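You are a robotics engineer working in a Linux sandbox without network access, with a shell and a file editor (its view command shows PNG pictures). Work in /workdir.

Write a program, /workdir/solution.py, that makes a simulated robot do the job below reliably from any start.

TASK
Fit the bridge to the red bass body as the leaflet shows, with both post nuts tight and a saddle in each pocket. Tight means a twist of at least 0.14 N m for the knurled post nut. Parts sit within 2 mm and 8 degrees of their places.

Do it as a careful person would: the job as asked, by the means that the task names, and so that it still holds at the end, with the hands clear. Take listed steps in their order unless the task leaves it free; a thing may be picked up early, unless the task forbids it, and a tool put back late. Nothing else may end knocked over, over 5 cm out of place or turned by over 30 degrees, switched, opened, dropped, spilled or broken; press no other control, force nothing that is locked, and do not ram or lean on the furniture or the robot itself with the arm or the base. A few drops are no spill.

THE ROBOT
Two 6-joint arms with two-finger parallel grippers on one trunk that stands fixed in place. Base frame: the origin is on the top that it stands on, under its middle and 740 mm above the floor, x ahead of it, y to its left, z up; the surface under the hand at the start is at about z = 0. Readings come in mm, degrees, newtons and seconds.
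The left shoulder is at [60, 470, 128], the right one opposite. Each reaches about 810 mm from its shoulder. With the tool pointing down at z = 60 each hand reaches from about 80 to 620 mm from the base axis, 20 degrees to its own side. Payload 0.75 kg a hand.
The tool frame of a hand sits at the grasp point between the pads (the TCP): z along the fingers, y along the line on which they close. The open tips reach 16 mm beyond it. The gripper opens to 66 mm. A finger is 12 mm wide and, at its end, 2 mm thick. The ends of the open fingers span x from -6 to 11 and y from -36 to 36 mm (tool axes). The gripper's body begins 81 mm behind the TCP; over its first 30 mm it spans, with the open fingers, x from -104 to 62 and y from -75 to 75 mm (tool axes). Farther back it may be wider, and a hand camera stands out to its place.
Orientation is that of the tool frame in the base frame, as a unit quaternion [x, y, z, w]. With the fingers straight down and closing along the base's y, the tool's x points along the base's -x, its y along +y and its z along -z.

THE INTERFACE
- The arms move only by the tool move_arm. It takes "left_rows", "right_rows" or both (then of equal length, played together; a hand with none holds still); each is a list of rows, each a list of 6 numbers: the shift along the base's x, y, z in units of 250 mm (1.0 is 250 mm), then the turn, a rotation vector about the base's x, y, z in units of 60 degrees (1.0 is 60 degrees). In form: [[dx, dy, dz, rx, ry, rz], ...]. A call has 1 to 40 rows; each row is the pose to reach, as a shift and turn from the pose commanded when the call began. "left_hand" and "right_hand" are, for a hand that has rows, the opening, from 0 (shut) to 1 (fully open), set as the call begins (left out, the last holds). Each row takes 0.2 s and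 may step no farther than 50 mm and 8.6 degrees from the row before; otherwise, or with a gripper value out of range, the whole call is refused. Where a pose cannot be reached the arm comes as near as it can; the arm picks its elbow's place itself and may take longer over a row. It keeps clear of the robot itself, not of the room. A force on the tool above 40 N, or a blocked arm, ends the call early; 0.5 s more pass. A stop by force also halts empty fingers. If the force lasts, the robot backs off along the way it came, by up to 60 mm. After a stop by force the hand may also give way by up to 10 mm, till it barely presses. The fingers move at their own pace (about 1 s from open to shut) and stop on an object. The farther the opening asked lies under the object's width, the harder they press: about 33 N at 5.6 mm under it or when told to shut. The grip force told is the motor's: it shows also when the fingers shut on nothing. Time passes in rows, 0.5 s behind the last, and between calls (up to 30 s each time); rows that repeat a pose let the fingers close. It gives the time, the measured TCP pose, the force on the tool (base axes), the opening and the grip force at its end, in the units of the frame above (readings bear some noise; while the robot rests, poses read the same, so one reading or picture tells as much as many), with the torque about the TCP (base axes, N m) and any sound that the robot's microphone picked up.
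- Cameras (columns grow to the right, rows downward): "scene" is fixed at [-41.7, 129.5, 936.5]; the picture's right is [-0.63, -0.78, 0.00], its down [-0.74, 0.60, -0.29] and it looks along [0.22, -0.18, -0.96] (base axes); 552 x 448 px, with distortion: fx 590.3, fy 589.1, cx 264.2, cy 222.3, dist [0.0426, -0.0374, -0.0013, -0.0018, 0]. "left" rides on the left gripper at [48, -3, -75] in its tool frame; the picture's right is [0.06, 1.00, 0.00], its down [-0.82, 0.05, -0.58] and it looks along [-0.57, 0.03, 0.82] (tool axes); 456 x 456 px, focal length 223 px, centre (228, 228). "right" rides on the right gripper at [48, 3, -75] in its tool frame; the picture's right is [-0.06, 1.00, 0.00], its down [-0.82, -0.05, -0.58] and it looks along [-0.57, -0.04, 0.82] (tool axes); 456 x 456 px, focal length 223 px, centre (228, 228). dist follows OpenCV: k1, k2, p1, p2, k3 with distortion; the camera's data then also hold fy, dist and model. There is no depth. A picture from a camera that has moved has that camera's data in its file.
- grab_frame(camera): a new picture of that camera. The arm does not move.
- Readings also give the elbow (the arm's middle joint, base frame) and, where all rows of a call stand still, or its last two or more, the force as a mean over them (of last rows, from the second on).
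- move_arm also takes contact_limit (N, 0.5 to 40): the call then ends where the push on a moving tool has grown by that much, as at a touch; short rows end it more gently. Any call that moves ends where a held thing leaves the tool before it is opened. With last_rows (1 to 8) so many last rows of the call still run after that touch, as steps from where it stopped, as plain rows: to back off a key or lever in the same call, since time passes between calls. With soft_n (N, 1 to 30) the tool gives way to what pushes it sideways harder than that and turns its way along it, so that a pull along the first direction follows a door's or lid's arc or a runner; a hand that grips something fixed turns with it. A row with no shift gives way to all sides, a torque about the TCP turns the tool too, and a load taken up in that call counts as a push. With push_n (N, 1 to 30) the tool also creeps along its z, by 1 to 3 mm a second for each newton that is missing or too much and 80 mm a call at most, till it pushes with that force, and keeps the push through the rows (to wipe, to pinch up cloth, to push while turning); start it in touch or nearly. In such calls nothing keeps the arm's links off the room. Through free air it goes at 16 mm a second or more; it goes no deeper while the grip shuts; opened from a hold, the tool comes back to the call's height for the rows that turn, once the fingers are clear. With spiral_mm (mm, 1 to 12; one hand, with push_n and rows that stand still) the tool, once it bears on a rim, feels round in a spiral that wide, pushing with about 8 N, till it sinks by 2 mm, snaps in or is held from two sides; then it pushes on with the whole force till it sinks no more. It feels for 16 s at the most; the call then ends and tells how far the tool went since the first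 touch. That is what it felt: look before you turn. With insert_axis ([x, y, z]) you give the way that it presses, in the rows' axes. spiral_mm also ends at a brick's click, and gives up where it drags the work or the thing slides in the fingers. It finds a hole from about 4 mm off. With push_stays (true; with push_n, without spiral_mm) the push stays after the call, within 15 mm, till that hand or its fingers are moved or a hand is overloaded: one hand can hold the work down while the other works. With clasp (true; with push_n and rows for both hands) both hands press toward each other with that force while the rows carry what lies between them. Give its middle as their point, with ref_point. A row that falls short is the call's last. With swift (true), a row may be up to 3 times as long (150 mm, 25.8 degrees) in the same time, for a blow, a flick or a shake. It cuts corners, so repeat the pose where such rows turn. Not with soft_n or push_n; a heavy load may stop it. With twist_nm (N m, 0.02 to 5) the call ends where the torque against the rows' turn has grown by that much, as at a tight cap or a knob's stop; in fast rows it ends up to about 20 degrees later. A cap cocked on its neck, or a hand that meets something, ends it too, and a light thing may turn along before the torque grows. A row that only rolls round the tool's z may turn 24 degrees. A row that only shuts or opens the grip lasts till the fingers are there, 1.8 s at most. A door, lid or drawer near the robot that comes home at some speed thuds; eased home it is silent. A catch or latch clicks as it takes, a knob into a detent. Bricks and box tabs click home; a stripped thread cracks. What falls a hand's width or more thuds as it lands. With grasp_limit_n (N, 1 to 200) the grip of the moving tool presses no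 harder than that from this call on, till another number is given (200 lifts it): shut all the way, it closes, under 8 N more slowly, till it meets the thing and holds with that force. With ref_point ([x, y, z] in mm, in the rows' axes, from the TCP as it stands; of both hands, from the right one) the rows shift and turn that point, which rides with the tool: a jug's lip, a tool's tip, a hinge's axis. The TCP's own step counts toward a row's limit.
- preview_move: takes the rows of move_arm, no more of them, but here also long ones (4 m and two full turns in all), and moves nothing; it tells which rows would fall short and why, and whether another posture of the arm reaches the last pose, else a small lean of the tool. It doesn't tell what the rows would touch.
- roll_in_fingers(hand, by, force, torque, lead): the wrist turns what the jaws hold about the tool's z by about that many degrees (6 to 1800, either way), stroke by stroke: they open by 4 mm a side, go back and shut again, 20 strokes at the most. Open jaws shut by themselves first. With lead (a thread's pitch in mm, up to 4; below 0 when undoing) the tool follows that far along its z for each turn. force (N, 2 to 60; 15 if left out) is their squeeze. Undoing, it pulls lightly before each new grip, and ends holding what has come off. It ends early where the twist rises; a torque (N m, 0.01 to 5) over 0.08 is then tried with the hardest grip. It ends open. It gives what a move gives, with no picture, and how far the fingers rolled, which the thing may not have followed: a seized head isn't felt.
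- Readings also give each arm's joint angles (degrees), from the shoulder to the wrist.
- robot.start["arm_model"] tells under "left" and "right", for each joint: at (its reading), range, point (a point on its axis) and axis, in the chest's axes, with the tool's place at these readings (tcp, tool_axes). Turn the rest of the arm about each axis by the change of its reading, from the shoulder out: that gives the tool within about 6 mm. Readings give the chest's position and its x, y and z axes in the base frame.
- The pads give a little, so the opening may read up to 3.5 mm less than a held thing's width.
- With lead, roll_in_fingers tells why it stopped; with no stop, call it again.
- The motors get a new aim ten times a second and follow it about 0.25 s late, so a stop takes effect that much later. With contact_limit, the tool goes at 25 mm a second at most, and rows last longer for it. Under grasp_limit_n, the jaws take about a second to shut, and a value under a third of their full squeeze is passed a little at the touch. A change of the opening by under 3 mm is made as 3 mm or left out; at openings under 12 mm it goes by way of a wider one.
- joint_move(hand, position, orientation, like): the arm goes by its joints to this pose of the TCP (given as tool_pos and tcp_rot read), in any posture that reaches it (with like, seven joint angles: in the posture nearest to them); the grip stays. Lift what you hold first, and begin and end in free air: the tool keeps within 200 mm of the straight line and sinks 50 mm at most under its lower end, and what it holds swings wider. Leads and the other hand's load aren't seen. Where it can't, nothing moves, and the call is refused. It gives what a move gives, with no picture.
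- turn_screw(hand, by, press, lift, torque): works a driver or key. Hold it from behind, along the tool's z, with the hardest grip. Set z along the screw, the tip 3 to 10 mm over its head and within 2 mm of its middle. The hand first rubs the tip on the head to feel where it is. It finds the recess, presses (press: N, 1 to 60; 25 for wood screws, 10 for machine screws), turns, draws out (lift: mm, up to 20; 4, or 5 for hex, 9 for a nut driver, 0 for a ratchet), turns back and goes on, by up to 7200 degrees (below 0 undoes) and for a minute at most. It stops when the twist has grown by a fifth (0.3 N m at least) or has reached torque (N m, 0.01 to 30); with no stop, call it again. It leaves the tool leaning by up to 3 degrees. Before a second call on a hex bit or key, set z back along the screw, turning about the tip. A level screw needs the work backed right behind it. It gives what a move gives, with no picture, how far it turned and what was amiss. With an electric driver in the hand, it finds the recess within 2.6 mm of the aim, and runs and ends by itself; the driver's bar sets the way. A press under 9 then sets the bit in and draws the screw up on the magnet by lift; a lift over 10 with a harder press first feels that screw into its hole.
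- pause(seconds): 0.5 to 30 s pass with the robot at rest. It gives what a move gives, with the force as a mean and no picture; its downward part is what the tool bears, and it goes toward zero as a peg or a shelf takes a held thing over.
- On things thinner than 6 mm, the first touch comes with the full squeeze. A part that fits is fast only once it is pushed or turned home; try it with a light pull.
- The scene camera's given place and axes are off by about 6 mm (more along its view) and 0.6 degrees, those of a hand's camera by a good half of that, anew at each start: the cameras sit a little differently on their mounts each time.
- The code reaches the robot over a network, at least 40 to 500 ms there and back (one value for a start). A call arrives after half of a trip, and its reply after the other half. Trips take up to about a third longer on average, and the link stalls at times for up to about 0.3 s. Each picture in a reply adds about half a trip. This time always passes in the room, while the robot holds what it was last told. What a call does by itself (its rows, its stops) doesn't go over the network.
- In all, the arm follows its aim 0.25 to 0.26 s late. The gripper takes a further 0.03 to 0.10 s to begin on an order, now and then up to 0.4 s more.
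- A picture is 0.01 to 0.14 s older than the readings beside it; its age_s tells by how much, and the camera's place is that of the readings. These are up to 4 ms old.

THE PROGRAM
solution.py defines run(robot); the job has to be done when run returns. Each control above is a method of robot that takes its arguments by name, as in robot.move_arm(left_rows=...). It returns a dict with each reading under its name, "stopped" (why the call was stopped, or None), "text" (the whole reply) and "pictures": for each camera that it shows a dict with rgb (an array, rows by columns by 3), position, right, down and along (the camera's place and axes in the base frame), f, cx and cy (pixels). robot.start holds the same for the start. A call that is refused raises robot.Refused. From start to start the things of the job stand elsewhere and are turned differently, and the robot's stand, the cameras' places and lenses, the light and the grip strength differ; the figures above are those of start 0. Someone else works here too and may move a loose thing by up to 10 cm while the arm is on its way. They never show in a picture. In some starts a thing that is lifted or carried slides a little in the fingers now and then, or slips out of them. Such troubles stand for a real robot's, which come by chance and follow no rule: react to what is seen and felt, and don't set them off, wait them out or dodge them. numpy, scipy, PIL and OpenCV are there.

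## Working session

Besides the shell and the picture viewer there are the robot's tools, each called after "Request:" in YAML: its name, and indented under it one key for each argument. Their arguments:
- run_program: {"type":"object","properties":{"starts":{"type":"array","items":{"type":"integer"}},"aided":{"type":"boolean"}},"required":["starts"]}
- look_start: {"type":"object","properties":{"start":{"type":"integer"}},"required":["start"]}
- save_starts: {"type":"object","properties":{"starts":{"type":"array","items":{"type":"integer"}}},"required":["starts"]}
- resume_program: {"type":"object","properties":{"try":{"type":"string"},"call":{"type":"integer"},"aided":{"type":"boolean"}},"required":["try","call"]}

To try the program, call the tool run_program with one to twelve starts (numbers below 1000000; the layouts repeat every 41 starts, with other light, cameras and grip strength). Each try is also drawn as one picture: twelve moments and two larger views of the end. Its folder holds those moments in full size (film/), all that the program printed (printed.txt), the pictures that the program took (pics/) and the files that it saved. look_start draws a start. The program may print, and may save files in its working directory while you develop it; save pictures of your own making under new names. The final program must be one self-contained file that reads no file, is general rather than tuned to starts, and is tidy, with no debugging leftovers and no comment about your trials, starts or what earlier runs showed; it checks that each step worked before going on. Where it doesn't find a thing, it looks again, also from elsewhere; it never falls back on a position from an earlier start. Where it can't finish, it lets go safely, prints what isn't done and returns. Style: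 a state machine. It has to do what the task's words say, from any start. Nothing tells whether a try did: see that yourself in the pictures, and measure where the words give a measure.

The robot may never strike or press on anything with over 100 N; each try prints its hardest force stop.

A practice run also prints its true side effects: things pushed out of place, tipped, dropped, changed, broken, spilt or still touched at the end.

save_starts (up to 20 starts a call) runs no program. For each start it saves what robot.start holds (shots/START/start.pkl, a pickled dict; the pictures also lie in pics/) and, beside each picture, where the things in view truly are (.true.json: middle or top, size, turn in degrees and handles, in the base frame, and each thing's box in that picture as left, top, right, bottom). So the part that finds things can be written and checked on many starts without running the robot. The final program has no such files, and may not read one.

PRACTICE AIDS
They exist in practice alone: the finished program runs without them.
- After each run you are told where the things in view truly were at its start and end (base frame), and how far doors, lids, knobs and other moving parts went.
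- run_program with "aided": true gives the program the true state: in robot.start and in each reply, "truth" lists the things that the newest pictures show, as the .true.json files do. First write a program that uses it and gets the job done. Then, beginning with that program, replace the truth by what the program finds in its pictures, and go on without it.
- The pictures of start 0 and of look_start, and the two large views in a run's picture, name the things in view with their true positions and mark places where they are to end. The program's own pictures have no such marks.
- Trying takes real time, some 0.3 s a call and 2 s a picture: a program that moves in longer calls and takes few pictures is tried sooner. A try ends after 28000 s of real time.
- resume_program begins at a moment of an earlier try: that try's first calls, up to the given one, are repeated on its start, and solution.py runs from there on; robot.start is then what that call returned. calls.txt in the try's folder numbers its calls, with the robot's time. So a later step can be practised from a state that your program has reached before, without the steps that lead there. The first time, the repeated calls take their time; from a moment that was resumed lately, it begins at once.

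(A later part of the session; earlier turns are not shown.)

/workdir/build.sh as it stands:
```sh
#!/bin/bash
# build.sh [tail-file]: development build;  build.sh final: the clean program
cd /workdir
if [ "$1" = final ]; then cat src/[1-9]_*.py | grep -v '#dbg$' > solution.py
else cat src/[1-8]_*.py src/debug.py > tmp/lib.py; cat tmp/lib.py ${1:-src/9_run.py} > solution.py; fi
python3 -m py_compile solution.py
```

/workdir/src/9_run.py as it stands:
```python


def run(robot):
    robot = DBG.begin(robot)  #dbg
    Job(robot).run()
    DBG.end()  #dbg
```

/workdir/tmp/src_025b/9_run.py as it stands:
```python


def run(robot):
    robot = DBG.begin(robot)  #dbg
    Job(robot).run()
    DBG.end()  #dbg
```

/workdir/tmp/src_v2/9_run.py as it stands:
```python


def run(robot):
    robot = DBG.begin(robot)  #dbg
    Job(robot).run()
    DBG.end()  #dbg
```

```bash
cd /workdir && ./build.sh final && wc -l solution.py && awk 'length>120' solution.py | head; grep -n -i "dbg\|truth\|open(\|pickle\|np.load\|imread\|imwrite" solution.py | head -20; python3 -c "import ast;ast.parse(open('solution.py').read())"
```

```text
1868 solution.py
```

```bash
cd /workdir && sed -n 1,420p solution.py
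```

```text
"""Fits the bridge to the bass body: the bar onto the posts, both nuts tight, four saddles in.

Lengths are in mm and angles in degrees.  A pose is a 4 x 4 matrix; a twist is a shift followed
by a rotation vector, both in the base's axes.  The arms' readings are some degrees off, so each
arm is calibrated from its own pictures, and every grasp and fit is steered by the hand's camera.
"""
from collections import Counter, namedtuple
from itertools import islice, product

import cv2
import numpy as np
from scipy import ndimage
from scipy.spatial.transform import Rotation


class Setback(Exception):
    """A step did not work; the state machine decides how to go on."""


# ------------------------------------------------------------------ poses

def pose(position=(0, 0, 0), axes=np.eye(3)):
    T = np.eye(4)
    T[:3, :3], T[:3, 3] = axes, position
    return T


def rotation(vector):
    return cv2.Rodrigues(np.radians(np.asarray(vector, float)))[0]


def turn(x=0., y=0., z=0.):
    return pose(axes=rotation([x, y, z]))


def shift(x=0., y=0., z=0.):
    return pose([x, y, z])


def lying(x, y, yaw):
    """The pose of a thing that stands on the table."""
    return shift(x, y) @ turn(z=yaw)


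def flattened(T):
    return lying(*T[:2, 3], yaw_of(T))


def inverse(T):
    return pose(-T[:3, :3].T @ T[:3, 3], T[:3, :3].T)


def moved(T, twist):
    return pose(T[:3, 3] + twist[:3], rotation(twist[3:]) @ T[:3, :3])


def backed(T, distance):
    return T @ shift(z=-distance)


def between(A, B):
    """The twist that takes pose B to pose A."""
    spin = Rotation.from_matrix(A[:3, :3] @ B[:3, :3].T).as_rotvec(degrees=True)
    return np.r_[A[:3, 3] - B[:3, 3], spin]


def placed(T, points):
    return np.asarray(points) @ T[:3, :3].T + T[:3, 3]


def yaw_of(T):
    return np.degrees(np.arctan2(T[1, 0], T[0, 0]))


def tilt_of(T):
    return np.degrees(np.arccos(np.clip(T[2, 2], -1, 1)))


def wrapped(angle, period=360):
    return (angle + period / 2) % period - period / 2


def norm(v):
    return np.linalg.norm(v, axis=-1)


def nearest_rotation(columns):
    u, _, v = np.linalg.svd(np.array(columns, float).T)
    return u @ v


DOWN = turn(y=180)


# ------------------------------------------------------------------ pictures

class View:
    """A hand camera's picture, white-balanced by the table, with the fingers masked out."""

    def __init__(self, picture, arm):
        self.arm, self.joints, self.opening = arm, arm.joints, arm.opening
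        self.focal = picture['f']
        self.centre = np.array([picture['cx'], picture['cy']]) - 0.5
        image = cv2.GaussianBlur(picture['rgb'].astype(np.float32), (0, 0), 0.7)
        tint = self.tints(image)
        green = (tint.max(axis=2) < -0.06) & (tint.mean(axis=2) < -0.13) & (image[..., 1] > 40)
        if green.mean() > 0.08:
            red, blue = np.exp(np.array(TABLE_TINT) - np.median(tint[green], axis=0))
            arm.balance = np.array([red, 1, blue], np.float32)
        self.image = image * arm.balance
        self.refresh()

    @staticmethod
    def tints(image):
        """Log ratios of red and of blue to green."""
        return np.log((image[..., ::2] + 4) / (image[..., 1:2] + 4))

    def refresh(self):
        """Takes over the arm's newest calibration."""
        self.tool = self.arm.true_pose(self.joints)
        self.pose = self.tool @ self.arm.mount
        hidden = np.zeros(self.image.shape[:2], np.uint8)
        for side in (1, -1):
            back, tip, front, heel, far = self.project(placed(self.tool, finger_corners(side, self.opening)))
            outline = [back + 6 * (far - back), back, tip, front, front + 6 * (heel - front)]
            cv2.fillPoly(hidden, [np.round(outline).astype(np.int32)], 1)
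        self.hidden = cv2.dilate(hidden, np.ones((5, 5), np.uint8)) > 0

    def cover(self, points):
        """Masks out a convex solid with these corners."""
        outline = cv2.convexHull(np.round(self.project(points)).astype(np.int32))
        covered = cv2.fillConvexPoly(np.zeros(self.hidden.shape, np.uint8), outline, 1)
        self.hidden |= cv2.dilate(covered, np.ones((5, 5), np.uint8)) > 0

    def project(self, points):
        local = placed(inverse(self.pose), points)
        return local[..., :2] / np.maximum(local[..., 2:], 1e-3) * self.focal + self.centre

    def on_level(self, pixels, height):
        flat = (np.asarray(pixels, float) - self.centre) / self.focal
        rays = np.concatenate([flat, np.ones_like(flat[..., :1])], axis=-1) @ self.pose[:3, :3].T
        return self.pose[:3, 3] + rays * (height - self.pose[2, 3]) / np.minimum(rays[..., 2:], -1e-3)

    def sample(self, pixels, image=None):
        pixels = pixels.astype(np.float32)
        return cv2.remap(self.image if image is None else image, pixels[..., 0], pixels[..., 1],
                         cv2.INTER_CUBIC, borderMode=cv2.BORDER_REPLICATE)

    def lookup(self, mask, pixels, border=3):
        """The mask at these pixels; False beyond the picture."""
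        size = np.array(mask.shape[::-1])
        index = np.round(np.clip(pixels, -1, size)).astype(int)
        inside = ((index >= border) & (index < size - border)).all(axis=-1)
        index = np.clip(index, 0, size - 1)
        return inside & mask[index[..., 1], index[..., 0]]

    def shows(self, pixels):
        return self.lookup(~self.hidden, pixels)

    def colours(self):
        """Masks of the table, of brass, of the red body and of what is black, grey or white."""
        red, blue = np.moveaxis(self.tints(cv2.GaussianBlur(self.image, (0, 0), 0.6)), 2, 0)
        table = (red + blue < -0.24) & (red < -0.05) & (blue > -0.5)
        brass = (blue < -0.5) & (red < 0.6)
        grey = ~table & (np.abs(red) < 0.3) & (np.abs(blue) < 0.33)
        return Colours(*(mask & ~self.hidden for mask in (table, brass, red > 0.6, grey)))


Colours = namedtuple('Colours', 'table brass red grey')
TABLE_TINT = (-0.2, -0.22)

# ------------------------------------------------------------------ edge models
# An edge point is a row: place, tangent, outward direction, and the colour weights whose sum
# falls on the way out (all zero: any change of colour).

ANY = np.zeros(3)
LIGHT = np.array([0.3, 0.55, 0.15])


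def segment(a, b, outward, colour, step=1.5, margin=0.1):
    a, b = np.asarray(a, float), np.asarray(b, float)
    count = max(1, int(round(norm(b - a) / step)))
    share = margin + (1 - 2 * margin) * (np.arange(count) + 0.5) / count
    rest = np.r_[(b - a) / norm(b - a), outward, colour]
    return np.c_[a + share[:, None] * (b - a), np.tile(rest, (count, 1))]


def circle(centre, radius, colour, count=16):
    angle = (np.arange(count) + 0.5) * 2 * np.pi / count
    out = np.c_[np.cos(angle), np.sin(angle), np.zeros(count)]
    return np.c_[np.asarray(centre) + radius * out, np.cross([0, 0, 1], out), out, np.tile(colour, (count, 1))]


def facing(edges, eye):
    return edges[((eye - edges[:, :3]) * edges[:, 6:9]).sum(axis=1) > 0]


def finger_corners(side, opening):
    """Corners of a finger's outline in the tool frame: three at the tip, two farther back."""
    corners = np.array([[8.54, 1.72, TIP], [8.3, 0, TIP], [-1.4, 0, TIP], [-17.9, 4.64, -30], [15.8, 17.4, -20]])
    corners[:, 1] = side * (corners[:, 1] + opening / 2)
    return corners


def finger_edges(opening):
    edges = []
    for side in (1, -1):
        back, tip, front, heel, far = finger_corners(side, opening)
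        edges += [segment(tip, front, [0, -side, 0], -LIGHT, 1.2, 0.15),
                  segment(front, heel, [0, -side, 0], -LIGHT, 2), segment(back, far, [1, 0, 0], -LIGHT, 1.7)]
    return np.vstack(edges)


TIP = 15.9                                  # the fingers' ends along the tool's z
STRINGS = (np.arange(4) - 1.5) * 19
# The body's frame: on the table under the middle between the posts, x from post to post,
# y away from the neck.
FERRULES = np.array([[x, 41.7, 40.9] for x in STRINGS])
POLES = np.array([[x, y, 48.4] for y in (-75.4, -160.4) for x in STRINGS])
OUTLINE = np.array([[x, y, 0] for x, y in [
    (-20, 87), (-57, 81), (-100, 66), (-119, 54), (-136, 35), (-149, 10), (-155, -16), (-155, -43), (-149, -68),
    (-118, -118), (-109, -155), (-124, -255), (-98, -290), (-35, -325), (35, -325), (85, -351), (114, -323),
    (123, -265), (107, -170), (116, -130), (142, -85), (152, -51), (152, -15), (142, 17), (116, 51), (85, 71),
    (36, 85)]])
POSTS = (50, -50)
BODY_TOP, WHEEL_TOP, POST_TOP = 40., 47., 65.
BAR_TOP, POCKET_DEPTH = 10., 4.
POCKETS = np.c_[STRINGS, -STRINGS * 2 / 19]
NUT_RADIUS, NUT_TOP = 8.8, 9.
SADDLE_END = 7.1
SADDLE_PROFILE = np.array([[6.15, 0], [6.15, 12.6], [1.05, 15.15], [-1.05, 15.15], [-6.15, 12.6], [-6.15, 0]])
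RIDGE = np.array([[x, 0, 15.15] for x in (-4, 0, 4)])

BODY_EDGES = np.vstack([circle(c, 2.05, -LIGHT, 12) for c in FERRULES] + [circle(c, 3.95, LIGHT) for c in POLES])


def bar_outline(height=BAR_TOP):
    edges = []
    for side in (1, -1):
        edges += [segment([-54, 14 * side, height], [54, 14 * side, height], [0, side, 0], LIGHT, 2.5, 0),
                  segment([63 * side, -5, height], [63 * side, 5, height], [side, 0, 0], LIGHT, 2, 0)]
        for across in (1, -1):
            arc = circle([54 * side, 5 * across, height], 9, LIGHT, 20)
            edges.append(arc[(arc[:, 6] * side > 0) & (arc[:, 7] * across > 0)])
    return np.vstack(edges)


def pocket_rim(x, y):
    middle, half = np.array([x, y, BAR_TOP]), np.array([7.4, 6.4, 0])
    return np.vstack([segment(middle + half * (out - along), middle + half * (out + along), out, -LIGHT, 2.2, 0.12)
                      for out in np.array([[1, 0, 0], [-1, 0, 0], [0, 1, 0], [0, -1, 0]])
                      for along in [np.cross([0, 0, 1], out)]])


POCKET_EDGES = np.vstack([pocket_rim(*pocket) for pocket in POCKETS])
BAR_EDGES = np.vstack([bar_outline(), POCKET_EDGES] + [circle([x, 0, BAR_TOP], 3.2, -LIGHT, 14) for x in POSTS])


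def nut_edges(eye):
    side = np.cross([0, 0, 1], eye) / (norm(eye[:2]) + 1e-9)
    edges = [segment(NUT_RADIUS * out, NUT_RADIUS * out + [0, 0, NUT_TOP], out, ANY, 2) for out in (side, -side)]
    for z, seen in ((0, eye[2] < -15), (NUT_TOP, eye[2] > NUT_TOP + 15)):
        rim = circle([0, 0, z], NUT_RADIUS, ANY, 36)
        edges += [rim, circle([0, 0, z], 3.35, ANY, 14)] if seen else [facing(rim, eye)]
    return np.vstack(edges)


def saddle_edges(eye):
    """The edges of the saddle, a prism with a ridge along its x, that the eye can see."""
    edges, following = [], np.roll(SADDLE_PROFILE, -1, axis=0)
    seen = ((eye[1:] - SADDLE_PROFILE) * (following - SADDLE_PROFILE)[:, ::-1] * [1, -1]).sum(axis=1) > 0
    for i, (a, b) in enumerate(zip(SADDLE_PROFILE, following)):
        edges += [segment([end, *a], [end, *b], [end, 0, 0], ANY, 1, 0.12) for end in (SADDLE_END, -SADDLE_END)
                  if seen[i] or eye[0] / end > 1]
        if seen[i] != seen[i - 1] or (i not in (2, 3) and seen[i]):
            edges.append(segment([SADDLE_END, *a], [-SADDLE_END, *a], [0, 0, 1], ANY, 1.2, 0.08))
    return np.vstack(edges)


EDGES = {'body': lambda eye: BODY_EDGES, 'bar': lambda eye: BAR_EDGES, 'nut': nut_edges, 'saddle': saddle_edges}
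CORNERS = {'bar': np.array([[x, y, z] for x in (63, -63) for y in (14, -14) for z in (0, BAR_TOP)]),
           'nut': np.vstack([circle([0, 0, z], NUT_RADIUS, ANY)[:, :3] for z in (0, NUT_TOP)]),
           'saddle': np.array([[x, y, z] for x in (SADDLE_END, -SADDLE_END) for y, z in SADDLE_PROFILE])}
MIDDLE = {'bar': shift(z=5), 'nut': shift(z=4.5), 'saddle': shift(z=7)}
FLIPPED = shift(z=NUT_TOP) @ turn(x=180)    # a nut on its other face, which looks the same
# the ways in which a part can lie on a flat surface, upright first, with the turns about z that differ
RESTS = {'bar': [(turn(), [0])], 'nut': [(turn(), [0]), (turn(x=90), range(0, 180, 15))],
         'saddle': [(turn(), range(0, 180, 15))] + [(rest, range(0, 360, 15))
                                                    for rest in (turn(x=90), turn(y=90), turn(x=153.4))]}


def middle_of(kind, X):
    return (X @ MIDDLE[kind])[:3, 3]


def resting(kind, attitude, x=0., y=0., level=0.):
    """The pose of a part with this attitude that has its middle over (x, y) and its lowest corner on the level."""
    X = attitude @ inverse(MIDDLE[kind])
    return shift(x, y, level - placed(X, CORNERS[kind])[:, 2].min()) @ X


# ------------------------------------------------------------------ fitting a model to a picture

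Fit = namedtuple('Fit', 'pose covariance matched share')


def edge_normals(view, X, edges):
    """The edge points of a model at the pose X, their pixels, and their outward normals in the picture."""
    points = placed(X, edges[:, :3])
    pixels = view.project(points)
    along = view.project(points + 0.2 * edges[:, 3:6] @ X[:3, :3].T) - pixels
    outward = view.project(points + 0.02 * edges[:, 6:9] @ X[:3, :3].T) - pixels
    normal = np.c_[along[:, 1], -along[:, 0]] / (norm(along)[:, None] + 1e-9)
    return points, pixels, normal * np.where((normal * outward).sum(axis=1) < 0, -1, 1)[:, None]


def find_edges(view, X, edges, reach):
    """For each edge point: where its edge lies in the picture, the normal, the strength, and if it shows."""
    _, pixels, normal = edge_normals(view, X, edges)
    steps = np.arange(-reach - 1, reach + 1.01, 0.5)
    profile = view.sample(pixels[:, None] + steps[:, None] * normal[:, None])
    fall, colour = profile[:, :-2] - profile[:, 2:], edges[:, None, 9:]
    fall = np.where(colour.any(axis=2), (fall * colour).sum(axis=2), norm(fall) / 1.7)
    before, here, after, steps = fall[:, :-2], fall[:, 1:-1], fall[:, 2:], steps[2:-2]
    peaks = np.where((here >= before) & (here > after), here, 0)
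    best = np.arange(len(edges)), np.argmax(peaks * np.exp(-0.5 * (steps / reach) ** 2), axis=1)
    bend = np.minimum(before[best] - 2 * here[best] + after[best], -1e-6)
    offset = steps[best[1]] + np.clip(0.25 * (before[best] - after[best]) / bend, -0.5, 0.5)
    found = pixels + offset[:, None] * normal
    shown = view.shows(pixels)
    return found, normal, peaks[best] * (shown & view.shows(found)), shown


def pixel_slopes(view, X, points, normal):
    """How far points move along their normals in the picture for a twist of the pose X."""
    local = placed(inverse(view.pose), points)
    depth = np.maximum(local[:, 2:], 1)
    slope = np.c_[normal, -(normal * local[:, :2]).sum(axis=1, keepdims=True) / depth] * view.focal / depth
    slope = slope @ view.pose[:3, :3].T
    return np.c_[slope, np.radians(np.cross(points - X[:3, 3], slope))]


def fit_edges(view, model, expected, spread, start=None, reaches=(4, 3, 2, 1.5, 1.5), frame=np.eye(4)):
    """Robustly fits a model's edges.  `spread` is the doubt in the expected pose, along and about the frame's axes."""
    axes = np.kron(np.eye(2), frame[:3, :3])
    X, prior = expected if start is None else start, axes / np.square(spread) @ axes.T
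    for reach in reaches:
        edges = model(placed(inverse(X), view.pose[:3, 3]))
        found, normal, strength, shown = find_edges(view, X, edges, reach)
        trust = np.clip((strength - 2) / 6, 0, 1)
        for stage in (1, 2, 3):
            points = placed(X, edges[:, :3])
            miss = ((found - view.project(points)) * normal).sum(axis=1)
            slopes = pixel_slopes(view, X, points, normal)
            weight = 4 * trust / (1 + (miss / max(0.45, 0.45 * reach / stage)) ** 2) ** 2
            normal_matrix = slopes.T @ (slopes * weight[:, None]) + prior
            X = moved(X, np.linalg.solve(normal_matrix, slopes.T @ (weight * miss) - prior @ between(X, expected)))
    good = (trust > 0.2) & (np.abs(miss) < 0.7)
    fit = Fit(X, np.linalg.inv(normal_matrix), int(good.sum()), good.sum() / max(shown.sum(), 1))
    return fit


def quality(fit):
    return fit.matched * fit.share


def slide_edges(view, model, X, reach=7):
    """Slides a model about in the picture.  Returns how well it meets edges at best, and its pose there."""
    edges = model(placed(inverse(X), view.pose[:3, 3]))
    points, pixels, normal = edge_normals(view, X, edges)
    shifts = np.mgrid[-reach:reach + 1, -reach:reach + 1].reshape(2, -1).T
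    pixels = pixels + shifts[:, None]
    fall = norm(view.sample(pixels - normal / 2) - view.sample(pixels + normal / 2))
    scores, middle = (fall / (fall + 14)).mean(axis=1), points.mean(axis=0)
    return scores.max(), shift(*view.on_level(view.project(middle) + shifts[scores.argmax()], middle[2]) - middle) @ X


def search_edges(view, kind, guesses, spread):
    """The best fit of a part near any of these rough poses."""
    slid = sorted((slide_edges(view, EDGES[kind], X) for X in guesses), key=lambda entry: -entry[0])
    return max((fit_edges(view, EDGES[kind], X, spread, reaches=(2.5, 2, 1.5, 1.5)) for _, X in slid[:4]), key=quality)


def groove_contrast(view, X):
    """How much more the colour changes across the middle of a saddle's roof, at the string's groove, than beside it."""
    x = np.arange(-5.5, 5.6, 0.5)
    lines = [np.c_[x, np.tile([y, 15.6 - abs(y) / 2], (len(x), 1))] for y in (-2.5, -1.5, -0.5, 0.5, 1.5, 2.5)]
    change = norm(np.diff(view.sample(view.project(placed(X, lines))), axis=1)).mean(axis=0)
    off_middle = np.abs(x[1:] + x[:-1]) / 2
    return change[off_middle < 1.5].mean() / (change[off_middle > 3].max() + 1)


def support(fit):
    """The share of a fit's edges that the picture shows, less if they are very few."""
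    return fit.share * min(1, fit.matched / 20)


def credit(view, kind, fit):
    """How well the picture bears out which way up a part lies: a fit's support, less if a saddle lacks its groove."""
    eye = placed(inverse(fit.pose), view.pose[:3, 3])
    roof_shows = eye[2] > 0.6 * norm(eye) and view.shows(view.project(placed(fit.pose, RIDGE))).all()
    smooth = kind == 'saddle' and roof_shows and groove_contrast(view, fit.pose) < 1
    return support(fit) - 0.5 * smooth


# ------------------------------------------------------------------ finding things in a picture

def ring_kernel(radius):
    middle = int(radius + 1)
    kernel = np.zeros((2 * middle + 1, 2 * middle + 1), np.uint8)
    angle = np.arange(12) * np.pi / 6
    kernel[tuple(np.round(middle + radius * np.array([np.sin(angle), np.cos(angle)])).astype(int))] = 1
    return kernel


def find_marks(view):
    """Pixels of the pickups' poles (light on dark) and of the ferrules (dark in a light ring, or grey on red)."""
    green, brightest = np.log(view.image[..., 1] + 12), view.image.max(axis=2)
    redness = view.tints(view.image)[..., 0].copy()
    poles = ferrules = np.zeros_like(green)
```

Request:
run_program:
  starts: [40,1003,2017,3041,4099,5123,6007,7219,8101,9311,10007,11213]

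```text
start 40: the program ran to its end; ended at 1058 s after 335 calls; force stops 0; side effects: none; picture: runs/058_start40/film.png
truly, at the start (base frame, mm): bridge bar middle [467.0, -108.0, 5.0], turned -89.0 degrees; brass saddle middle [139.0, -30.0, 8.0], turned -97.0 degrees; brass saddle middle [118.0, -74.0, 8.0], turned 124.0 degrees; brass saddle middle [377.0, -47.0, 8.0], turned 117.0 degrees; brass saddle middle [222.0, -75.0, 8.0], turned 88.0 degrees; knurled post nut middle [275.0, -78.0, 5.0], turned 87.0 degrees; knurled post nut middle [131.0, -256.0, 5.0], turned -67.0 degrees; alnico bar middle [358.0, 485.0, 18.0], turned -90.0 degrees; brass base plate middle [283.0, 485.0, 26.0], turned -90.0 degrees; pickup leaflet middle [642.0, 300.0, 133.0], turned -90.0 degrees; red bass body middle [383.0, -374.0, 32.0], turned -90.0 degrees; wound coil middle [368.0, 110.0, 6.0], turned -88.0 degrees; wound coil middle [428.0, 110.0, 6.0], turned -93.0 degrees; bridge leaflet middle [645.0, -216.0, 133.0], turned -90.0 degrees
truly, at the end (base frame, mm): bridge bar middle [377.0, -241.0, 52.0], turned -89.0 degrees; brass saddle middle [349.0, -239.0, 60.0], turned -89.0 degrees; brass saddle middle [368.0, -240.0, 60.0], turned 91.0 degrees; brass saddle middle [387.0, -242.0, 60.0], turned 91.0 degrees; brass saddle middle [406.0, -244.0, 60.0], turned 91.0 degrees; knurled post nut middle [427.0, -241.0, 62.0], turned -106.0 degrees; knurled post nut middle [327.0, -243.0, 62.0], turned 109.0 degrees; red bass body middle [379.0, -376.0, 32.0], turned -89.0 degrees; brass base plate middle [283.0, 485.0, 26.0], turned -90.0 degrees; alnico bar middle [358.0, 485.0, 18.0], turned -90.0 degrees; pickup leaflet middle [642.0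, 300.0, 133.0], turned -90.0 degrees; wound coil middle [368.0, 110.0, 6.0], turned -88.0 degrees; pole piece middle [301.0, 93.0, 19.0], turned 90.0 degrees; pole piece middle [265.0, 93.0, 19.0], turned 90.0 degrees; wound coil middle [428.0, 110.0, 6.0], turned -93.0 degrees; bridge leaflet middle [645.0, -216.0, 133.0], turned -90.0 degrees

start 1003: the program ran to its end; ended at 1709 s after 503 calls; force stops 0; side effects: none; picture: runs/058_start1003/film.png
truly, at the start (base frame, mm): bridge bar middle [421.0, 76.0, 5.0], turned 80.0 degrees; brass saddle middle [472.0, 132.0, 8.0], turned 14.0 degrees; brass saddle middle [246.0, 105.0, 8.0], turned 58.0 degrees; brass saddle middle [121.0, 125.0, 8.0], turned -20.0 degrees; brass saddle middle [100.0, 10.0, 8.0], turned -46.0 degrees; knurled post nut middle [192.0, -60.0, 5.0], turned 68.0 degrees; knurled post nut middle [321.0, 80.0, 5.0], turned 82.0 degrees; red bass body middle [383.0, -224.0, 32.0], turned -90.0 degrees; pole piece middle [301.0, 209.0, 19.0], turned 90.0 degrees; pole piece middle [265.0, 209.0, 19.0], turned 90.0 degrees; pole piece middle [301.0, 243.0, 19.0], turned 90.0 degrees; pole piece middle [265.0, 243.0, 19.0], turned 90.0 degrees; pole piece middle [301.0, 277.0, 19.0], turned 90.0 degrees; pole piece middle [265.0, 277.0, 19.0], turned 90.0 degrees; wound coil middle [368.0, 260.0, 6.0], turned -88.0 degrees; pole piece middle [301.0, 311.0, 19.0], turned 90.0 degrees
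truly, at the end (base frame, mm): bridge bar middle [380.0, -90.0, 52.0], turned 90.0 degrees; brass saddle middle [370.0, -89.0, 60.0], turned -90.0 degrees; brass saddle middle [389.0, -91.0, 60.0], turned 90.0 degrees; brass saddle middle [408.0, -93.0, 60.0], turned -89.0 degrees; brass saddle middle [351.0, -87.0, 60.0], turned -89.0 degrees; knurled post nut middle [429.0, -90.0, 62.0], turned -7.0 degrees; knurled post nut middle [329.0, -91.0, 62.0], turned -53.0 degrees; pole piece middle [301.0, 311.0, 19.0], turned 90.0 degrees; pole piece middle [265.0, 311.0, 19.0], turned 90.0 degrees; pole piece middle [301.0, 277.0, 19.0], turned 90.0 degrees; pole piece middle [265.0, 277.0, 19.0], turned 90.0 degrees; pole piece middle [301.0, 243.0, 19.0], turned 90.0 degrees; pole piece middle [265.0, 243.0, 19.0], turned 90.0 degrees; wound coil middle [368.0, 260.0, 6.0], turned -88.0 degrees; pole piece middle [301.0, 209.0, 19.0], turned 90.0 degrees; pole piece middle [265.0, 209.0, 19.0], turned 90.0 degrees
Setback: the nut is not as it was

start 2017: the program ran to its end; ended at 1424 s after 451 calls; force stops 0; side effects: none; picture: runs/058_start2017/film.png
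truly, at the start (base frame, mm): bridge bar middle [468.0, -19.0, 5.0], turned -86.0 degrees; brass saddle middle [296.0, -28.0, 8.0], turned -119.0 degrees; brass saddle middle [329.0, 88.0, 8.0], turned 162.0 degrees; brass saddle middle [200.0, 4.0, 8.0], turned 155.0 degrees; knurled post nut middle [401.0, 70.0, 5.0], turned 80.0 degrees; knurled post nut middle [373.0, 5.0, 5.0], turned -52.0 degrees; pole piece middle [301.0, 159.0, 19.0], turned 90.0 degrees; pole piece middle [265.0, 159.0, 19.0], turned 90.0 degrees; pole piece middle [301.0, 193.0, 19.0], turned 90.0 degrees; pole piece middle [265.0, 193.0, 19.0], turned 90.0 degrees; pole piece middle [301.0, 227.0, 19.0], turned 90.0 degrees; wound coil middle [368.0, 210.0, 6.0], turned -88.0 degrees; pole piece middle [265.0, 227.0, 19.0], turned 90.0 degrees; red bass body middle [383.0, -274.0, 32.0], turned -90.0 degrees; wound coil middle [428.0, 210.0, 6.0], turned -93.0 degrees; pole piece middle [301.0, 261.0, 19.0], turned 90.0 degrees
truly, at the end (base frame, mm): bridge bar middle [381.0, -139.0, 52.0], turned -90.0 degrees; brass saddle middle [372.0, -138.0, 60.0], turned 90.0 degrees; brass saddle middle [353.0, -136.0, 60.0], turned 90.0 degrees; brass saddle middle [410.0, -142.0, 60.0], turned -90.0 degrees; brass saddle middle [391.0, -140.0, 60.0], turned 90.0 degrees; knurled post nut middle [331.0, -139.0, 62.0], turned -105.0 degrees; knurled post nut middle [431.0, -139.0, 62.0], turned 165.0 degrees; pole piece middle [301.0, 261.0, 19.0], turned 90.0 degrees; pole piece middle [265.0, 261.0, 19.0], turned 90.0 degrees; red bass body middle [382.0, -273.0, 32.0], turned -90.0 degrees; pole piece middle [301.0, 227.0, 19.0], turned 90.0 degrees; pole piece middle [265.0, 227.0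, 19.0], turned 90.0 degrees; pole piece middle [301.0, 193.0, 19.0], turned 90.0 degrees; wound coil middle [368.0, 210.0, 6.0], turned -88.0 degrees; pole piece middle [265.0, 193.0, 19.0], turned 90.0 degrees; wound coil middle [428.0, 210.0, 6.0], turned -93.0 degrees
Setback: the right arm: stopped in row 6 (right hand): the held thing left the tool; the commanded pose is now the measured one
Setback: the nut is not as it was
Setback: the nut is not as it was

start 3041: the program ran to its end; ended at 1320 s after 412 calls; force stops 0; side effects: none; picture: runs/058_start3041/film.png
truly, at the start (base frame, mm): bridge bar middle [412.0, 3.0, 5.0], turned -85.0 degrees; brass saddle middle [456.0, 77.0, 8.0], turned 131.0 degrees; brass saddle middle [221.0, -24.0, 8.0], turned 37.0 degrees; brass saddle middle [205.0, 32.0, 8.0], turned -37.0 degrees; brass saddle middle [557.0, 143.0, 8.0], turned 89.0 degrees; knurled post nut middle [87.0, -6.0, 5.0], turned 36.0 degrees; knurled post nut middle [303.0, -6.0, 5.0], turned -82.0 degrees; red bass body middle [383.0, -274.0, 32.0], turned -90.0 degrees; pole piece middle [301.0, 159.0, 19.0], turned 90.0 degrees; pole piece middle [265.0, 159.0, 19.0], turned 90.0 degrees; pole piece middle [301.0, 193.0, 19.0], turned 90.0 degrees; pole piece middle [265.0, 193.0, 19.0], turned 90.0 degrees; pole piece middle [301.0, 227.0, 19.0], turned 90.0 degrees; wound coil middle [368.0, 210.0, 6.0], turned -88.0 degrees; pole piece middle [265.0, 227.0, 19.0], turned 90.0 degrees; wound coil middle [428.0, 210.0, 6.0], turned -93.0 degrees
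truly, at the end (base frame, mm): bridge bar middle [375.0, -142.0, 52.0], turned 92.0 degrees; brass saddle middle [365.0, -141.0, 60.0], turned 91.0 degrees; brass saddle middle [403.0, -144.0, 60.0], turned 92.0 degrees; brass saddle middle [384.0, -143.0, 60.0], turned -88.0 degrees; brass saddle middle [346.0, -140.0, 60.0], turned 92.0 degrees; knurled post nut middle [324.0, -144.0, 62.0], turned -129.0 degrees; knurled post nut middle [424.0, -140.0, 62.0], turned 145.0 degrees; pole piece middle [301.0, 261.0, 19.0], turned 90.0 degrees; pole piece middle [265.0, 261.0, 19.0], turned 90.0 degrees; red bass body middle [378.0, -276.0, 32.0], turned -88.0 degrees; pole piece middle [301.0, 227.0, 19.0], turned 90.0 degrees; pole piece middle [265.0, 227.0, 19.0], turned 90.0 degrees; pole piece middle [301.0, 193.0, 19.0], turned 90.0 degrees; wound coil middle [368.0, 210.0, 6.0], turned -88.0 degrees; pole piece middle [265.0, 193.0, 19.0], turned 90.0 degrees; wound coil middle [428.0, 210.0, 6.0], turned -93.0 degrees

start 4099: the program ran to its end; ended at 1965 s after 872 calls; force stops 0; side effects: none; picture: runs/058_start4099/film.png
truly, at the start (base frame, mm): bridge bar middle [467.0, -108.0, 5.0], turned -89.0 degrees; brass saddle middle [139.0, -30.0, 8.0], turned -97.0 degrees; brass saddle middle [118.0, -74.0, 8.0], turned 124.0 degrees; brass saddle middle [377.0, -47.0, 8.0], turned 117.0 degrees; brass saddle middle [222.0, -75.0, 8.0], turned 88.0 degrees; knurled post nut middle [275.0, -78.0, 5.0], turned 87.0 degrees; knurled post nut middle [131.0, -256.0, 5.0], turned -67.0 degrees; alnico bar middle [358.0, 485.0, 18.0], turned -90.0 degrees; red bass body middle [383.0, -374.0, 32.0], turned -90.0 degrees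; brass base plate middle [283.0, 485.0, 26.0], turned -90.0 degrees; pickup leaflet middle [642.0, 300.0, 133.0], turned -90.0 degrees; bridge leaflet middle [646.0, -216.0, 133.0], turned -90.0 degrees; pole piece middle [301.0, 161.0, 19.0], turned 90.0 degrees; pole piece middle [265.0, 161.0, 19.0], turned 90.0 degrees
truly, at the end (base frame, mm): bridge bar middle [379.0, -242.0, 52.0], turned -90.0 degrees; brass saddle middle [351.0, -239.0, 60.0], turned -90.0 degrees; brass saddle middle [370.0, -241.0, 60.0], turned 90.0 degrees; brass saddle middle [389.0, -242.0, 60.0], turned 91.0 degrees; brass saddle middle [408.0, -245.0, 60.0], turned 91.0 degrees; knurled post nut middle [329.0, -242.0, 62.0], turned -70.0 degrees; red bass body middle [380.0, -376.0, 32.0], turned -89.0 degrees; alnico bar middle [358.0, 485.0, 18.0], turned -90.0 degrees; brass base plate middle [283.0, 485.0, 26.0], turned -90.0 degrees; pole piece middle [301.0, 161.0, 19.0], turned 90.0 degrees; pole piece middle [265.0, 161.0, 19.0], turned 90.0 degrees; pole piece middle [301.0, 127.0, 19.0], turned 90.0 degrees; pickup leaflet middle [642.0, 300.0, 133.0], turned -90.0 degrees; pole piece middle [265.0, 127.0, 19.0], turned 90.0 degrees; wound coil middle [368.0, 110.0, 6.0], turned -88.0 degrees; pole piece middle [301.0, 93.0, 19.0], turned 90.0 degrees

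start 5123: the program ran to its end; ended at 1311 s after 396 calls; force stops 0; side effects: none; picture: runs/058_start5123/film.png
truly, at the start (base frame, mm): bridge bar middle [473.0, -32.0, 5.0], turned -2.0 degrees; brass saddle middle [66.0, -252.0, 8.0], turned -117.0 degrees; brass saddle middle [207.0, -133.0, 8.0], turned 17.0 degrees; brass saddle middle [430.0, -174.0, 8.0], turned 122.0 degrees; brass saddle middle [426.0, -108.0, 8.0], turned -137.0 degrees; knurled post nut middle [242.0, -107.0, 5.0], turned -174.0 degrees; knurled post nut middle [144.0, -344.0, 5.0], turned -98.0 degrees; alnico bar middle [358.0, 435.0, 18.0], turned -90.0 degrees; red bass body middle [383.0, -424.0, 32.0], turned -90.0 degrees; brass base plate middle [283.0, 435.0, 26.0], turned -90.0 degrees; pickup leaflet middle [642.0, 250.0, 133.0], turned -90.0 degrees; bridge leaflet middle [642.0, -280.0, 133.0], turned -90.0 degrees
truly, at the end (base frame, mm): bridge bar middle [372.0, -293.0, 52.0], turned 92.0 degrees; brass saddle middle [343.0, -291.0, 60.0], turned -89.0 degrees; brass saddle middle [400.0, -295.0, 60.0], turned 92.0 degrees; brass saddle middle [362.0, -292.0, 60.0], turned 91.0 degrees; brass saddle middle [381.0, -293.0, 60.0], turned -88.0 degrees; knurled post nut middle [422.0, -291.0, 62.0], turned 13.0 degrees; knurled post nut middle [322.0, -295.0, 62.0], turned 47.0 degrees; red bass body middle [376.0, -427.0, 32.0], turned -88.0 degrees; alnico bar middle [358.0, 435.0, 18.0], turned -90.0 degrees; brass base plate middle [283.0, 435.0, 26.0], turned -90.0 degrees; bridge leaflet middle [642.0, -280.0, 133.0], turned -90.0 degrees; pickup leaflet middle [642.0, 250.0, 133.0], turned -90.0 degrees; pole piece middle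 [301.0, 77.0, 19.0], turned 90.0 degrees; wound coil middle [368.0, 60.0, 6.0], turned -88.0 degrees
Setback: the nut is not as it was

start 6007: the program ran to its end; ended at 1303 s after 418 calls; force stops 0; side effects: none; picture: runs/058_start6007/film.png
truly, at the start (base frame, mm): bridge bar middle [448.0, -112.0, 5.0], turned -95.0 degrees; brass saddle middle [231.0, -12.0, 8.0], turned 132.0 degrees; brass saddle middle [269.0, -116.0, 8.0], turned -121.0 degrees; brass saddle middle [370.0, -44.0, 8.0], turned 20.0 degrees; brass saddle middle [286.0, -74.0, 8.0], turned 125.0 degrees; knurled post nut middle [528.0, 10.0, 5.0], turned 85.0 degrees; knurled post nut middle [351.0, -87.0, 5.0], turned -105.0 degrees; pole piece middle [301.0, 59.0, 19.0], turned 90.0 degrees; pole piece middle [265.0, 59.0, 19.0], turned 90.0 degrees; pole piece middle [301.0, 93.0, 19.0], turned 90.0 degrees; pole piece middle [265.0, 93.0, 19.0], turned 90.0 degrees; pole piece middle [301.0, 127.0, 19.0], turned 90.0 degrees; pole piece middle [265.0, 127.0, 19.0], turned 90.0 degrees; wound coil middle [368.0, 110.0, 6.0], turned -88.0 degrees; pole piece middle [301.0, 161.0, 19.0], turned 90.0 degrees; pole piece middle [265.0, 161.0, 19.0], turned 90.0 degrees
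truly, at the end (base frame, mm): bridge bar middle [377.0, -241.0, 52.0], turned -89.0 degrees; brass saddle middle [386.0, -241.0, 60.0], turned 91.0 degrees; brass saddle middle [367.0, -240.0, 60.0], turned -89.0 degrees; brass saddle middle [406.0, -243.0, 60.0], turned 91.0 degrees; brass saddle middle [348.0, -238.0, 60.0], turned 91.0 degrees; knurled post nut middle [326.0, -242.0, 62.0], turned -131.0 degrees; knurled post nut middle [426.0, -240.0, 62.0], turned 77.0 degrees; red bass body middle [379.0, -375.0, 32.0], turned -89.0 degrees; pole piece middle [301.0, 161.0, 19.0], turned 90.0 degrees; pole piece middle [265.0, 161.0, 19.0], turned 90.0 degrees; pole piece middle [301.0, 127.0, 19.0], turned 90.0 degrees; pole piece middle [265.0, 127.0, 19.0], turned 90.0 degrees; pickup leaflet middle [642.0, 300.0, 133.0], turned -90.0 degrees; bridge leaflet middle [650.0, -269.0, 133.0], turned -91.0 degrees; wound coil middle [368.0, 110.0, 6.0], turned -88.0 degrees; pole piece middle [301.0, 93.0, 19.0], turned 90.0 degrees
Setback: the right arm: stopped in row 5 (right hand): the held thing left the tool; the commanded pose is now the measured one

start 7219: the program ran to its end; ended at 1151 s after 374 calls; force stops 0; side effects: none; picture: runs/058_start7219/film.png
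truly, at the start (base frame, mm): bridge bar middle [367.0, -84.0, 5.0], turned -112.0 degrees; brass saddle middle [217.0, -1.0, 8.0], turned 34.0 degrees; brass saddle middle [460.0, -111.0, 8.0], turned -110.0 degrees; brass saddle middle [472.0, -38.0, 8.0], turned 79.0 degrees; brass saddle middle [173.0, -174.0, 8.0], turned -31.0 degrees; knurled post nut middle [103.0, -78.0, 5.0], turned -93.0 degrees; knurled post nut middle [479.0, 7.0, 5.0], turned -99.0 degrees; pole piece middle [301.0, 59.0, 19.0], turned 90.0 degrees; pole piece middle [301.0, 93.0, 19.0], turned 90.0 degrees; pole piece middle [265.0, 59.0, 19.0], turned 90.0 degrees; pole piece middle [301.0, 127.0, 19.0], turned 90.0 degrees; pole piece middle [265.0, 93.0, 19.0], turned 90.0 degrees; wound coil middle [368.0, 110.0, 6.0], turned -88.0 degrees; pole piece middle [265.0, 127.0, 19.0], turned 90.0 degrees; wound coil middle [428.0, 110.0, 6.0], turned -93.0 degrees; pole piece middle [301.0, 161.0, 19.0], turned 90.0 degrees
truly, at the end (base frame, mm): bridge bar middle [379.0, -241.0, 52.0], turned -89.0 degrees; brass saddle middle [388.0, -242.0, 60.0], turned 90.0 degrees; brass saddle middle [369.0, -240.0, 60.0], turned -90.0 degrees; brass saddle middle [350.0, -238.0, 60.0], turned 91.0 degrees; brass saddle middle [407.0, -244.0, 60.0], turned -89.0 degrees; knurled post nut middle [429.0, -240.0, 62.0], turned 150.0 degrees; knurled post nut middle [329.0, -241.0, 62.0], turned 10.0 degrees; red bass body middle [380.0, -375.0, 32.0], turned -89.0 degrees; pole piece middle [301.0, 161.0, 19.0], turned 90.0 degrees; pole piece middle [265.0, 161.0, 19.0], turned 90.0 degrees; pole piece middle [301.0, 127.0, 19.0], turned 90.0 degrees; pole piece middle [265.0, 127.0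, 19.0], turned 90.0 degrees; wound coil middle [368.0, 110.0, 6.0], turned -88.0 degrees; pole piece middle [301.0, 93.0, 19.0], turned 90.0 degrees; pole piece middle [265.0, 93.0, 19.0], turned 90.0 degrees; wound coil middle [428.0, 110.0, 6.0], turned -93.0 degrees

start 8101: the program ran to its end; ended at 1414 s after 393 calls; force stops 0; side effects: none; picture: runs/058_start8101/film.png
truly, at the start (base frame, mm): bridge bar middle [354.0, -111.0, 5.0], turned -83.0 degrees; brass saddle middle [462.0, -21.0, 8.0], turned -124.0 degrees; brass saddle middle [514.0, -2.0, 8.0], turned -8.0 degrees; brass saddle middle [184.0, -44.0, 8.0], turned 82.0 degrees; brass saddle middle [167.0, -112.0, 8.0], turned 117.0 degrees; knurled post nut middle [397.0, -39.0, 5.0], turned 143.0 degrees; knurled post nut middle [453.0, 32.0, 5.0], turned 100.0 degrees; pole piece middle [301.0, 59.0, 19.0], turned 90.0 degrees; pole piece middle [301.0, 93.0, 19.0], turned 90.0 degrees; pole piece middle [265.0, 59.0, 19.0], turned 90.0 degrees; pole piece middle [301.0, 127.0, 19.0], turned 90.0 degrees; pole piece middle [265.0, 93.0, 19.0], turned 90.0 degrees; wound coil middle [368.0, 110.0, 6.0], turned -88.0 degrees; red bass body middle [383.0, -374.0, 32.0], turned -90.0 degrees; pole piece middle [265.0, 127.0, 19.0], turned 90.0 degrees; pole piece middle [301.0, 161.0, 19.0], turned 90.0 degrees
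truly, at the end (base frame, mm): bridge bar middle [377.0, -241.0, 52.0], turned -89.0 degrees; brass saddle middle [367.0, -240.0, 60.0], turned -90.0 degrees; brass saddle middle [349.0, -238.0, 60.0], turned -89.0 degrees; brass saddle middle [406.0, -243.0, 60.0], turned 91.0 degrees; brass saddle middle [387.0, -242.0, 60.0], turned 91.0 degrees; knurled post nut middle [428.0, -240.0, 62.0], turned -37.0 degrees; knurled post nut middle [328.0, -242.0, 62.0], turned -28.0 degrees; red bass body middle [379.0, -375.0, 32.0], turned -89.0 degrees; pole piece middle [301.0, 161.0, 19.0], turned 90.0 degrees; pole piece middle [265.0, 161.0, 19.0], turned 90.0 degrees; pole piece middle [301.0, 127.0, 19.0], turned 90.0 degrees; pole piece middle [265.0, 127.0, 19.0], turned 90.0 degrees; pickup leaflet middle [642.0, 300.0, 133.0], turned -90.0 degrees; wound coil middle [368.0, 110.0, 6.0], turned -88.0 degrees; pole piece middle [301.0, 93.0, 19.0], turned 90.0 degrees; pole piece middle [265.0, 93.0, 19.0], turned 90.0 degrees

start 9311: the program ran to its end; ended at 1867 s after 643 calls; force stops 0; side effects: none; picture: runs/058_start9311/film.png
truly, at the start (base frame, mm): bridge bar middle [360.0, 64.0, 5.0], turned -91.0 degrees; brass saddle middle [386.0, 16.0, 8.0], turned 92.0 degrees; brass saddle middle [303.0, 107.0, 8.0], turned 45.0 degrees; brass saddle middle [121.0, 156.0, 8.0], turned 85.0 degrees; brass saddle middle [373.0, 160.0, 8.0], turned -76.0 degrees; knurled post nut middle [252.0, 132.0, 5.0], turned -58.0 degrees; knurled post nut middle [359.0, 114.0, 5.0], turned 101.0 degrees; red bass body middle [283.0, -224.0, 32.0], turned -90.0 degrees; bridge leaflet middle [545.0, -59.0, 133.0], turned -90.0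 degrees; wound coil middle [328.0, 260.0, 6.0], turned -93.0 degrees; wound coil middle [268.0, 260.0, 6.0], turned -88.0 degrees; pole piece middle [201.0, 243.0, 19.0], turned 90.0 degrees; pole piece middle [201.0, 209.0, 19.0], turned 90.0 degrees; pole piece middle [201.0, 277.0, 19.0], turned 90.0 degrees; pole piece middle [201.0, 311.0, 19.0], turned 90.0 degrees; pole piece middle [165.0, 243.0, 19.0], turned 90.0 degrees
truly, at the end (base frame, mm): bridge bar middle [280.0, -89.0, 52.0], turned -90.0 degrees; brass saddle middle [252.0, -87.0, 60.0], turned 90.0 degrees; brass saddle middle [309.0, -92.0, 60.0], turned 90.0 degrees; brass saddle middle [290.0, -91.0, 60.0], turned 91.0 degrees; brass saddle middle [271.0, -89.0, 60.0], turned -90.0 degrees; knurled post nut middle [330.0, -89.0, 62.0], turned -169.0 degrees; knurled post nut middle [230.0, -90.0, 62.0], turned -30.0 degrees; pole piece middle [201.0, 311.0, 19.0], turned 90.0 degrees; pickup leaflet middle [542.0, 450.0, 133.0], turned -90.0 degrees; wound coil middle [328.0, 260.0, 6.0], turned -93.0 degrees; pole piece middle [201.0, 277.0, 19.0], turned 90.0 degrees; wound coil middle [268.0, 260.0, 6.0], turned -88.0 degrees; pole piece middle [165.0, 311.0, 19.0], turned 90.0 degrees; pole piece middle [201.0, 243.0, 19.0], turned 90.0 degrees; pole piece middle [165.0, 277.0, 19.0], turned 90.0 degrees; red bass body middle [281.0, -224.0, 32.0], turned -89.0 degrees
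Setback: the left arm: stopped in row 9 (left hand): the held thing left the tool; the commanded pose is now the measured one

start 10007: the program ran to its end; ended at 2055 s after 885 calls; force stops 0; side effects: none; picture: runs/058_start10007/film.png
truly, at the start (base frame, mm): bridge bar middle [367.0, -84.0, 5.0], turned -112.0 degrees; brass saddle middle [217.0, 0.0, 8.0], turned 34.0 degrees; brass saddle middle [460.0, -111.0, 8.0], turned -110.0 degrees; brass saddle middle [472.0, -37.0, 8.0], turned 79.0 degrees; brass saddle middle [173.0, -174.0, 8.0], turned -31.0 degrees; knurled post nut middle [103.0, -78.0, 5.0], turned -93.0 degrees; knurled post nut middle [479.0, 7.0, 5.0], turned -99.0 degrees; alnico bar middle [358.0, 485.0, 18.0], turned -90.0 degrees; brass base plate middle [283.0, 485.0, 26.0], turned -90.0 degrees; pickup leaflet middle [642.0, 300.0, 133.0], turned -90.0 degrees; red bass body middle [383.0, -374.0, 32.0], turned -90.0 degrees; pole piece middle [301.0, 127.0, 19.0], turned 90.0 degrees; wound coil middle [368.0, 110.0, 6.0], turned -88.0 degrees; wound coil middle [428.0, 110.0, 6.0], turned -93.0 degrees; pole piece middle [265.0, 59.0, 19.0], turned 90.0 degrees; pole piece middle [301.0, 59.0, 19.0], turned 90.0 degrees
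truly, at the end (base frame, mm): bridge bar middle [380.0, -240.0, 52.0], turned -90.0 degrees; brass saddle middle [390.0, -241.0, 60.0], turned 90.0 degrees; brass saddle middle [371.0, -239.0, 60.0], turned -89.0 degrees; brass saddle middle [352.0, -237.0, 60.0], turned 90.0 degrees; brass saddle middle [409.0, -243.0, 60.0], turned -90.0 degrees; knurled post nut middle [430.0, -240.0, 62.0], turned 81.0 degrees; knurled post nut middle [330.0, -241.0, 62.0], turned 18.0 degrees; red bass body middle [381.0, -375.0, 32.0], turned -90.0 degrees; brass base plate middle [283.0, 485.0, 26.0], turned -90.0 degrees; alnico bar middle [358.0, 485.0, 18.0], turned -90.0 degrees; pole piece middle [301.0, 161.0, 19.0], turned 90.0 degrees; pole piece middle [265.0, 161.0, 19.0], turned 90.0 degrees; pole piece middle [301.0, 127.0, 19.0], turned 90.0 degrees; pickup leaflet middle [642.0, 300.0, 133.0], turned -90.0 degrees; pole piece middle [265.0, 127.0, 19.0], turned 90.0 degrees; wound coil middle [368.0, 110.0, 6.0], turned -88.0 degrees

start 11213: the program ran to its end; ended at 1498 s after 443 calls; force stops 0; side effects: none; picture: runs/058_start11213/film.png
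truly, at the start (base frame, mm): bridge bar middle [437.0, -60.0, 5.0], turned -78.0 degrees; brass saddle middle [348.0, -1.0, 8.0], turned -40.0 degrees; brass saddle middle [372.0, 71.0, 8.0], turned -55.0 degrees; brass saddle middle [507.0, 109.0, 8.0], turned 28.0 degrees; brass saddle middle [383.0, 22.0, 8.0], turned -8.0 degrees; knurled post nut middle [430.0, 4.0, 5.0], turned 134.0 degrees; knurled post nut middle [445.0, 83.0, 5.0], turned -88.0 degrees; pole piece middle [265.0, 109.0, 19.0], turned 90.0 degrees; pole piece middle [301.0, 109.0, 19.0], turned 90.0 degrees; pole piece middle [265.0, 143.0, 19.0], turned 90.0 degrees; pole piece middle [301.0, 143.0, 19.0], turned 90.0 degrees; pole piece middle [265.0, 177.0, 19.0], turned 90.0 degrees; pole piece middle [301.0, 177.0, 19.0], turned 90.0 degrees; pole piece middle [265.0, 211.0, 19.0], turned 90.0 degrees; pole piece middle [301.0, 211.0, 19.0], turned 90.0 degrees; wound coil middle [368.0, 160.0, 6.0], turned -88.0 degrees
truly, at the end (base frame, mm): bridge bar middle [376.0, -191.0, 52.0], turned -89.0 degrees; brass saddle middle [405.0, -194.0, 60.0], turned -89.0 degrees; brass saddle middle [386.0, -192.0, 60.0], turned -89.0 degrees; brass saddle middle [348.0, -189.0, 60.0], turned 91.0 degrees; brass saddle middle [367.0, -190.0, 60.0], turned -89.0 degrees; knurled post nut middle [327.0, -192.0, 62.0], turned -24.0 degrees; knurled post nut middle [427.0, -190.0, 62.0], turned 120.0 degrees; red bass body middle [379.0, -325.0, 32.0], turned -89.0 degrees; pole piece middle [301.0, 211.0, 19.0], turned 90.0 degrees; pole piece middle [265.0, 211.0, 19.0], turned 90.0 degrees; pole piece middle [301.0, 177.0, 19.0], turned 90.0 degrees; pole piece middle [265.0, 177.0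, 19.0], turned 90.0 degrees; pole piece middle [301.0, 143.0, 19.0], turned 90.0 degrees; wound coil middle [368.0, 160.0, 6.0], turned -88.0 degrees; pole piece middle [265.0, 143.0, 19.0], turned 90.0 degrees; pickup leaflet middle [642.0, 350.0, 133.0], turned -90.0 degrees
```

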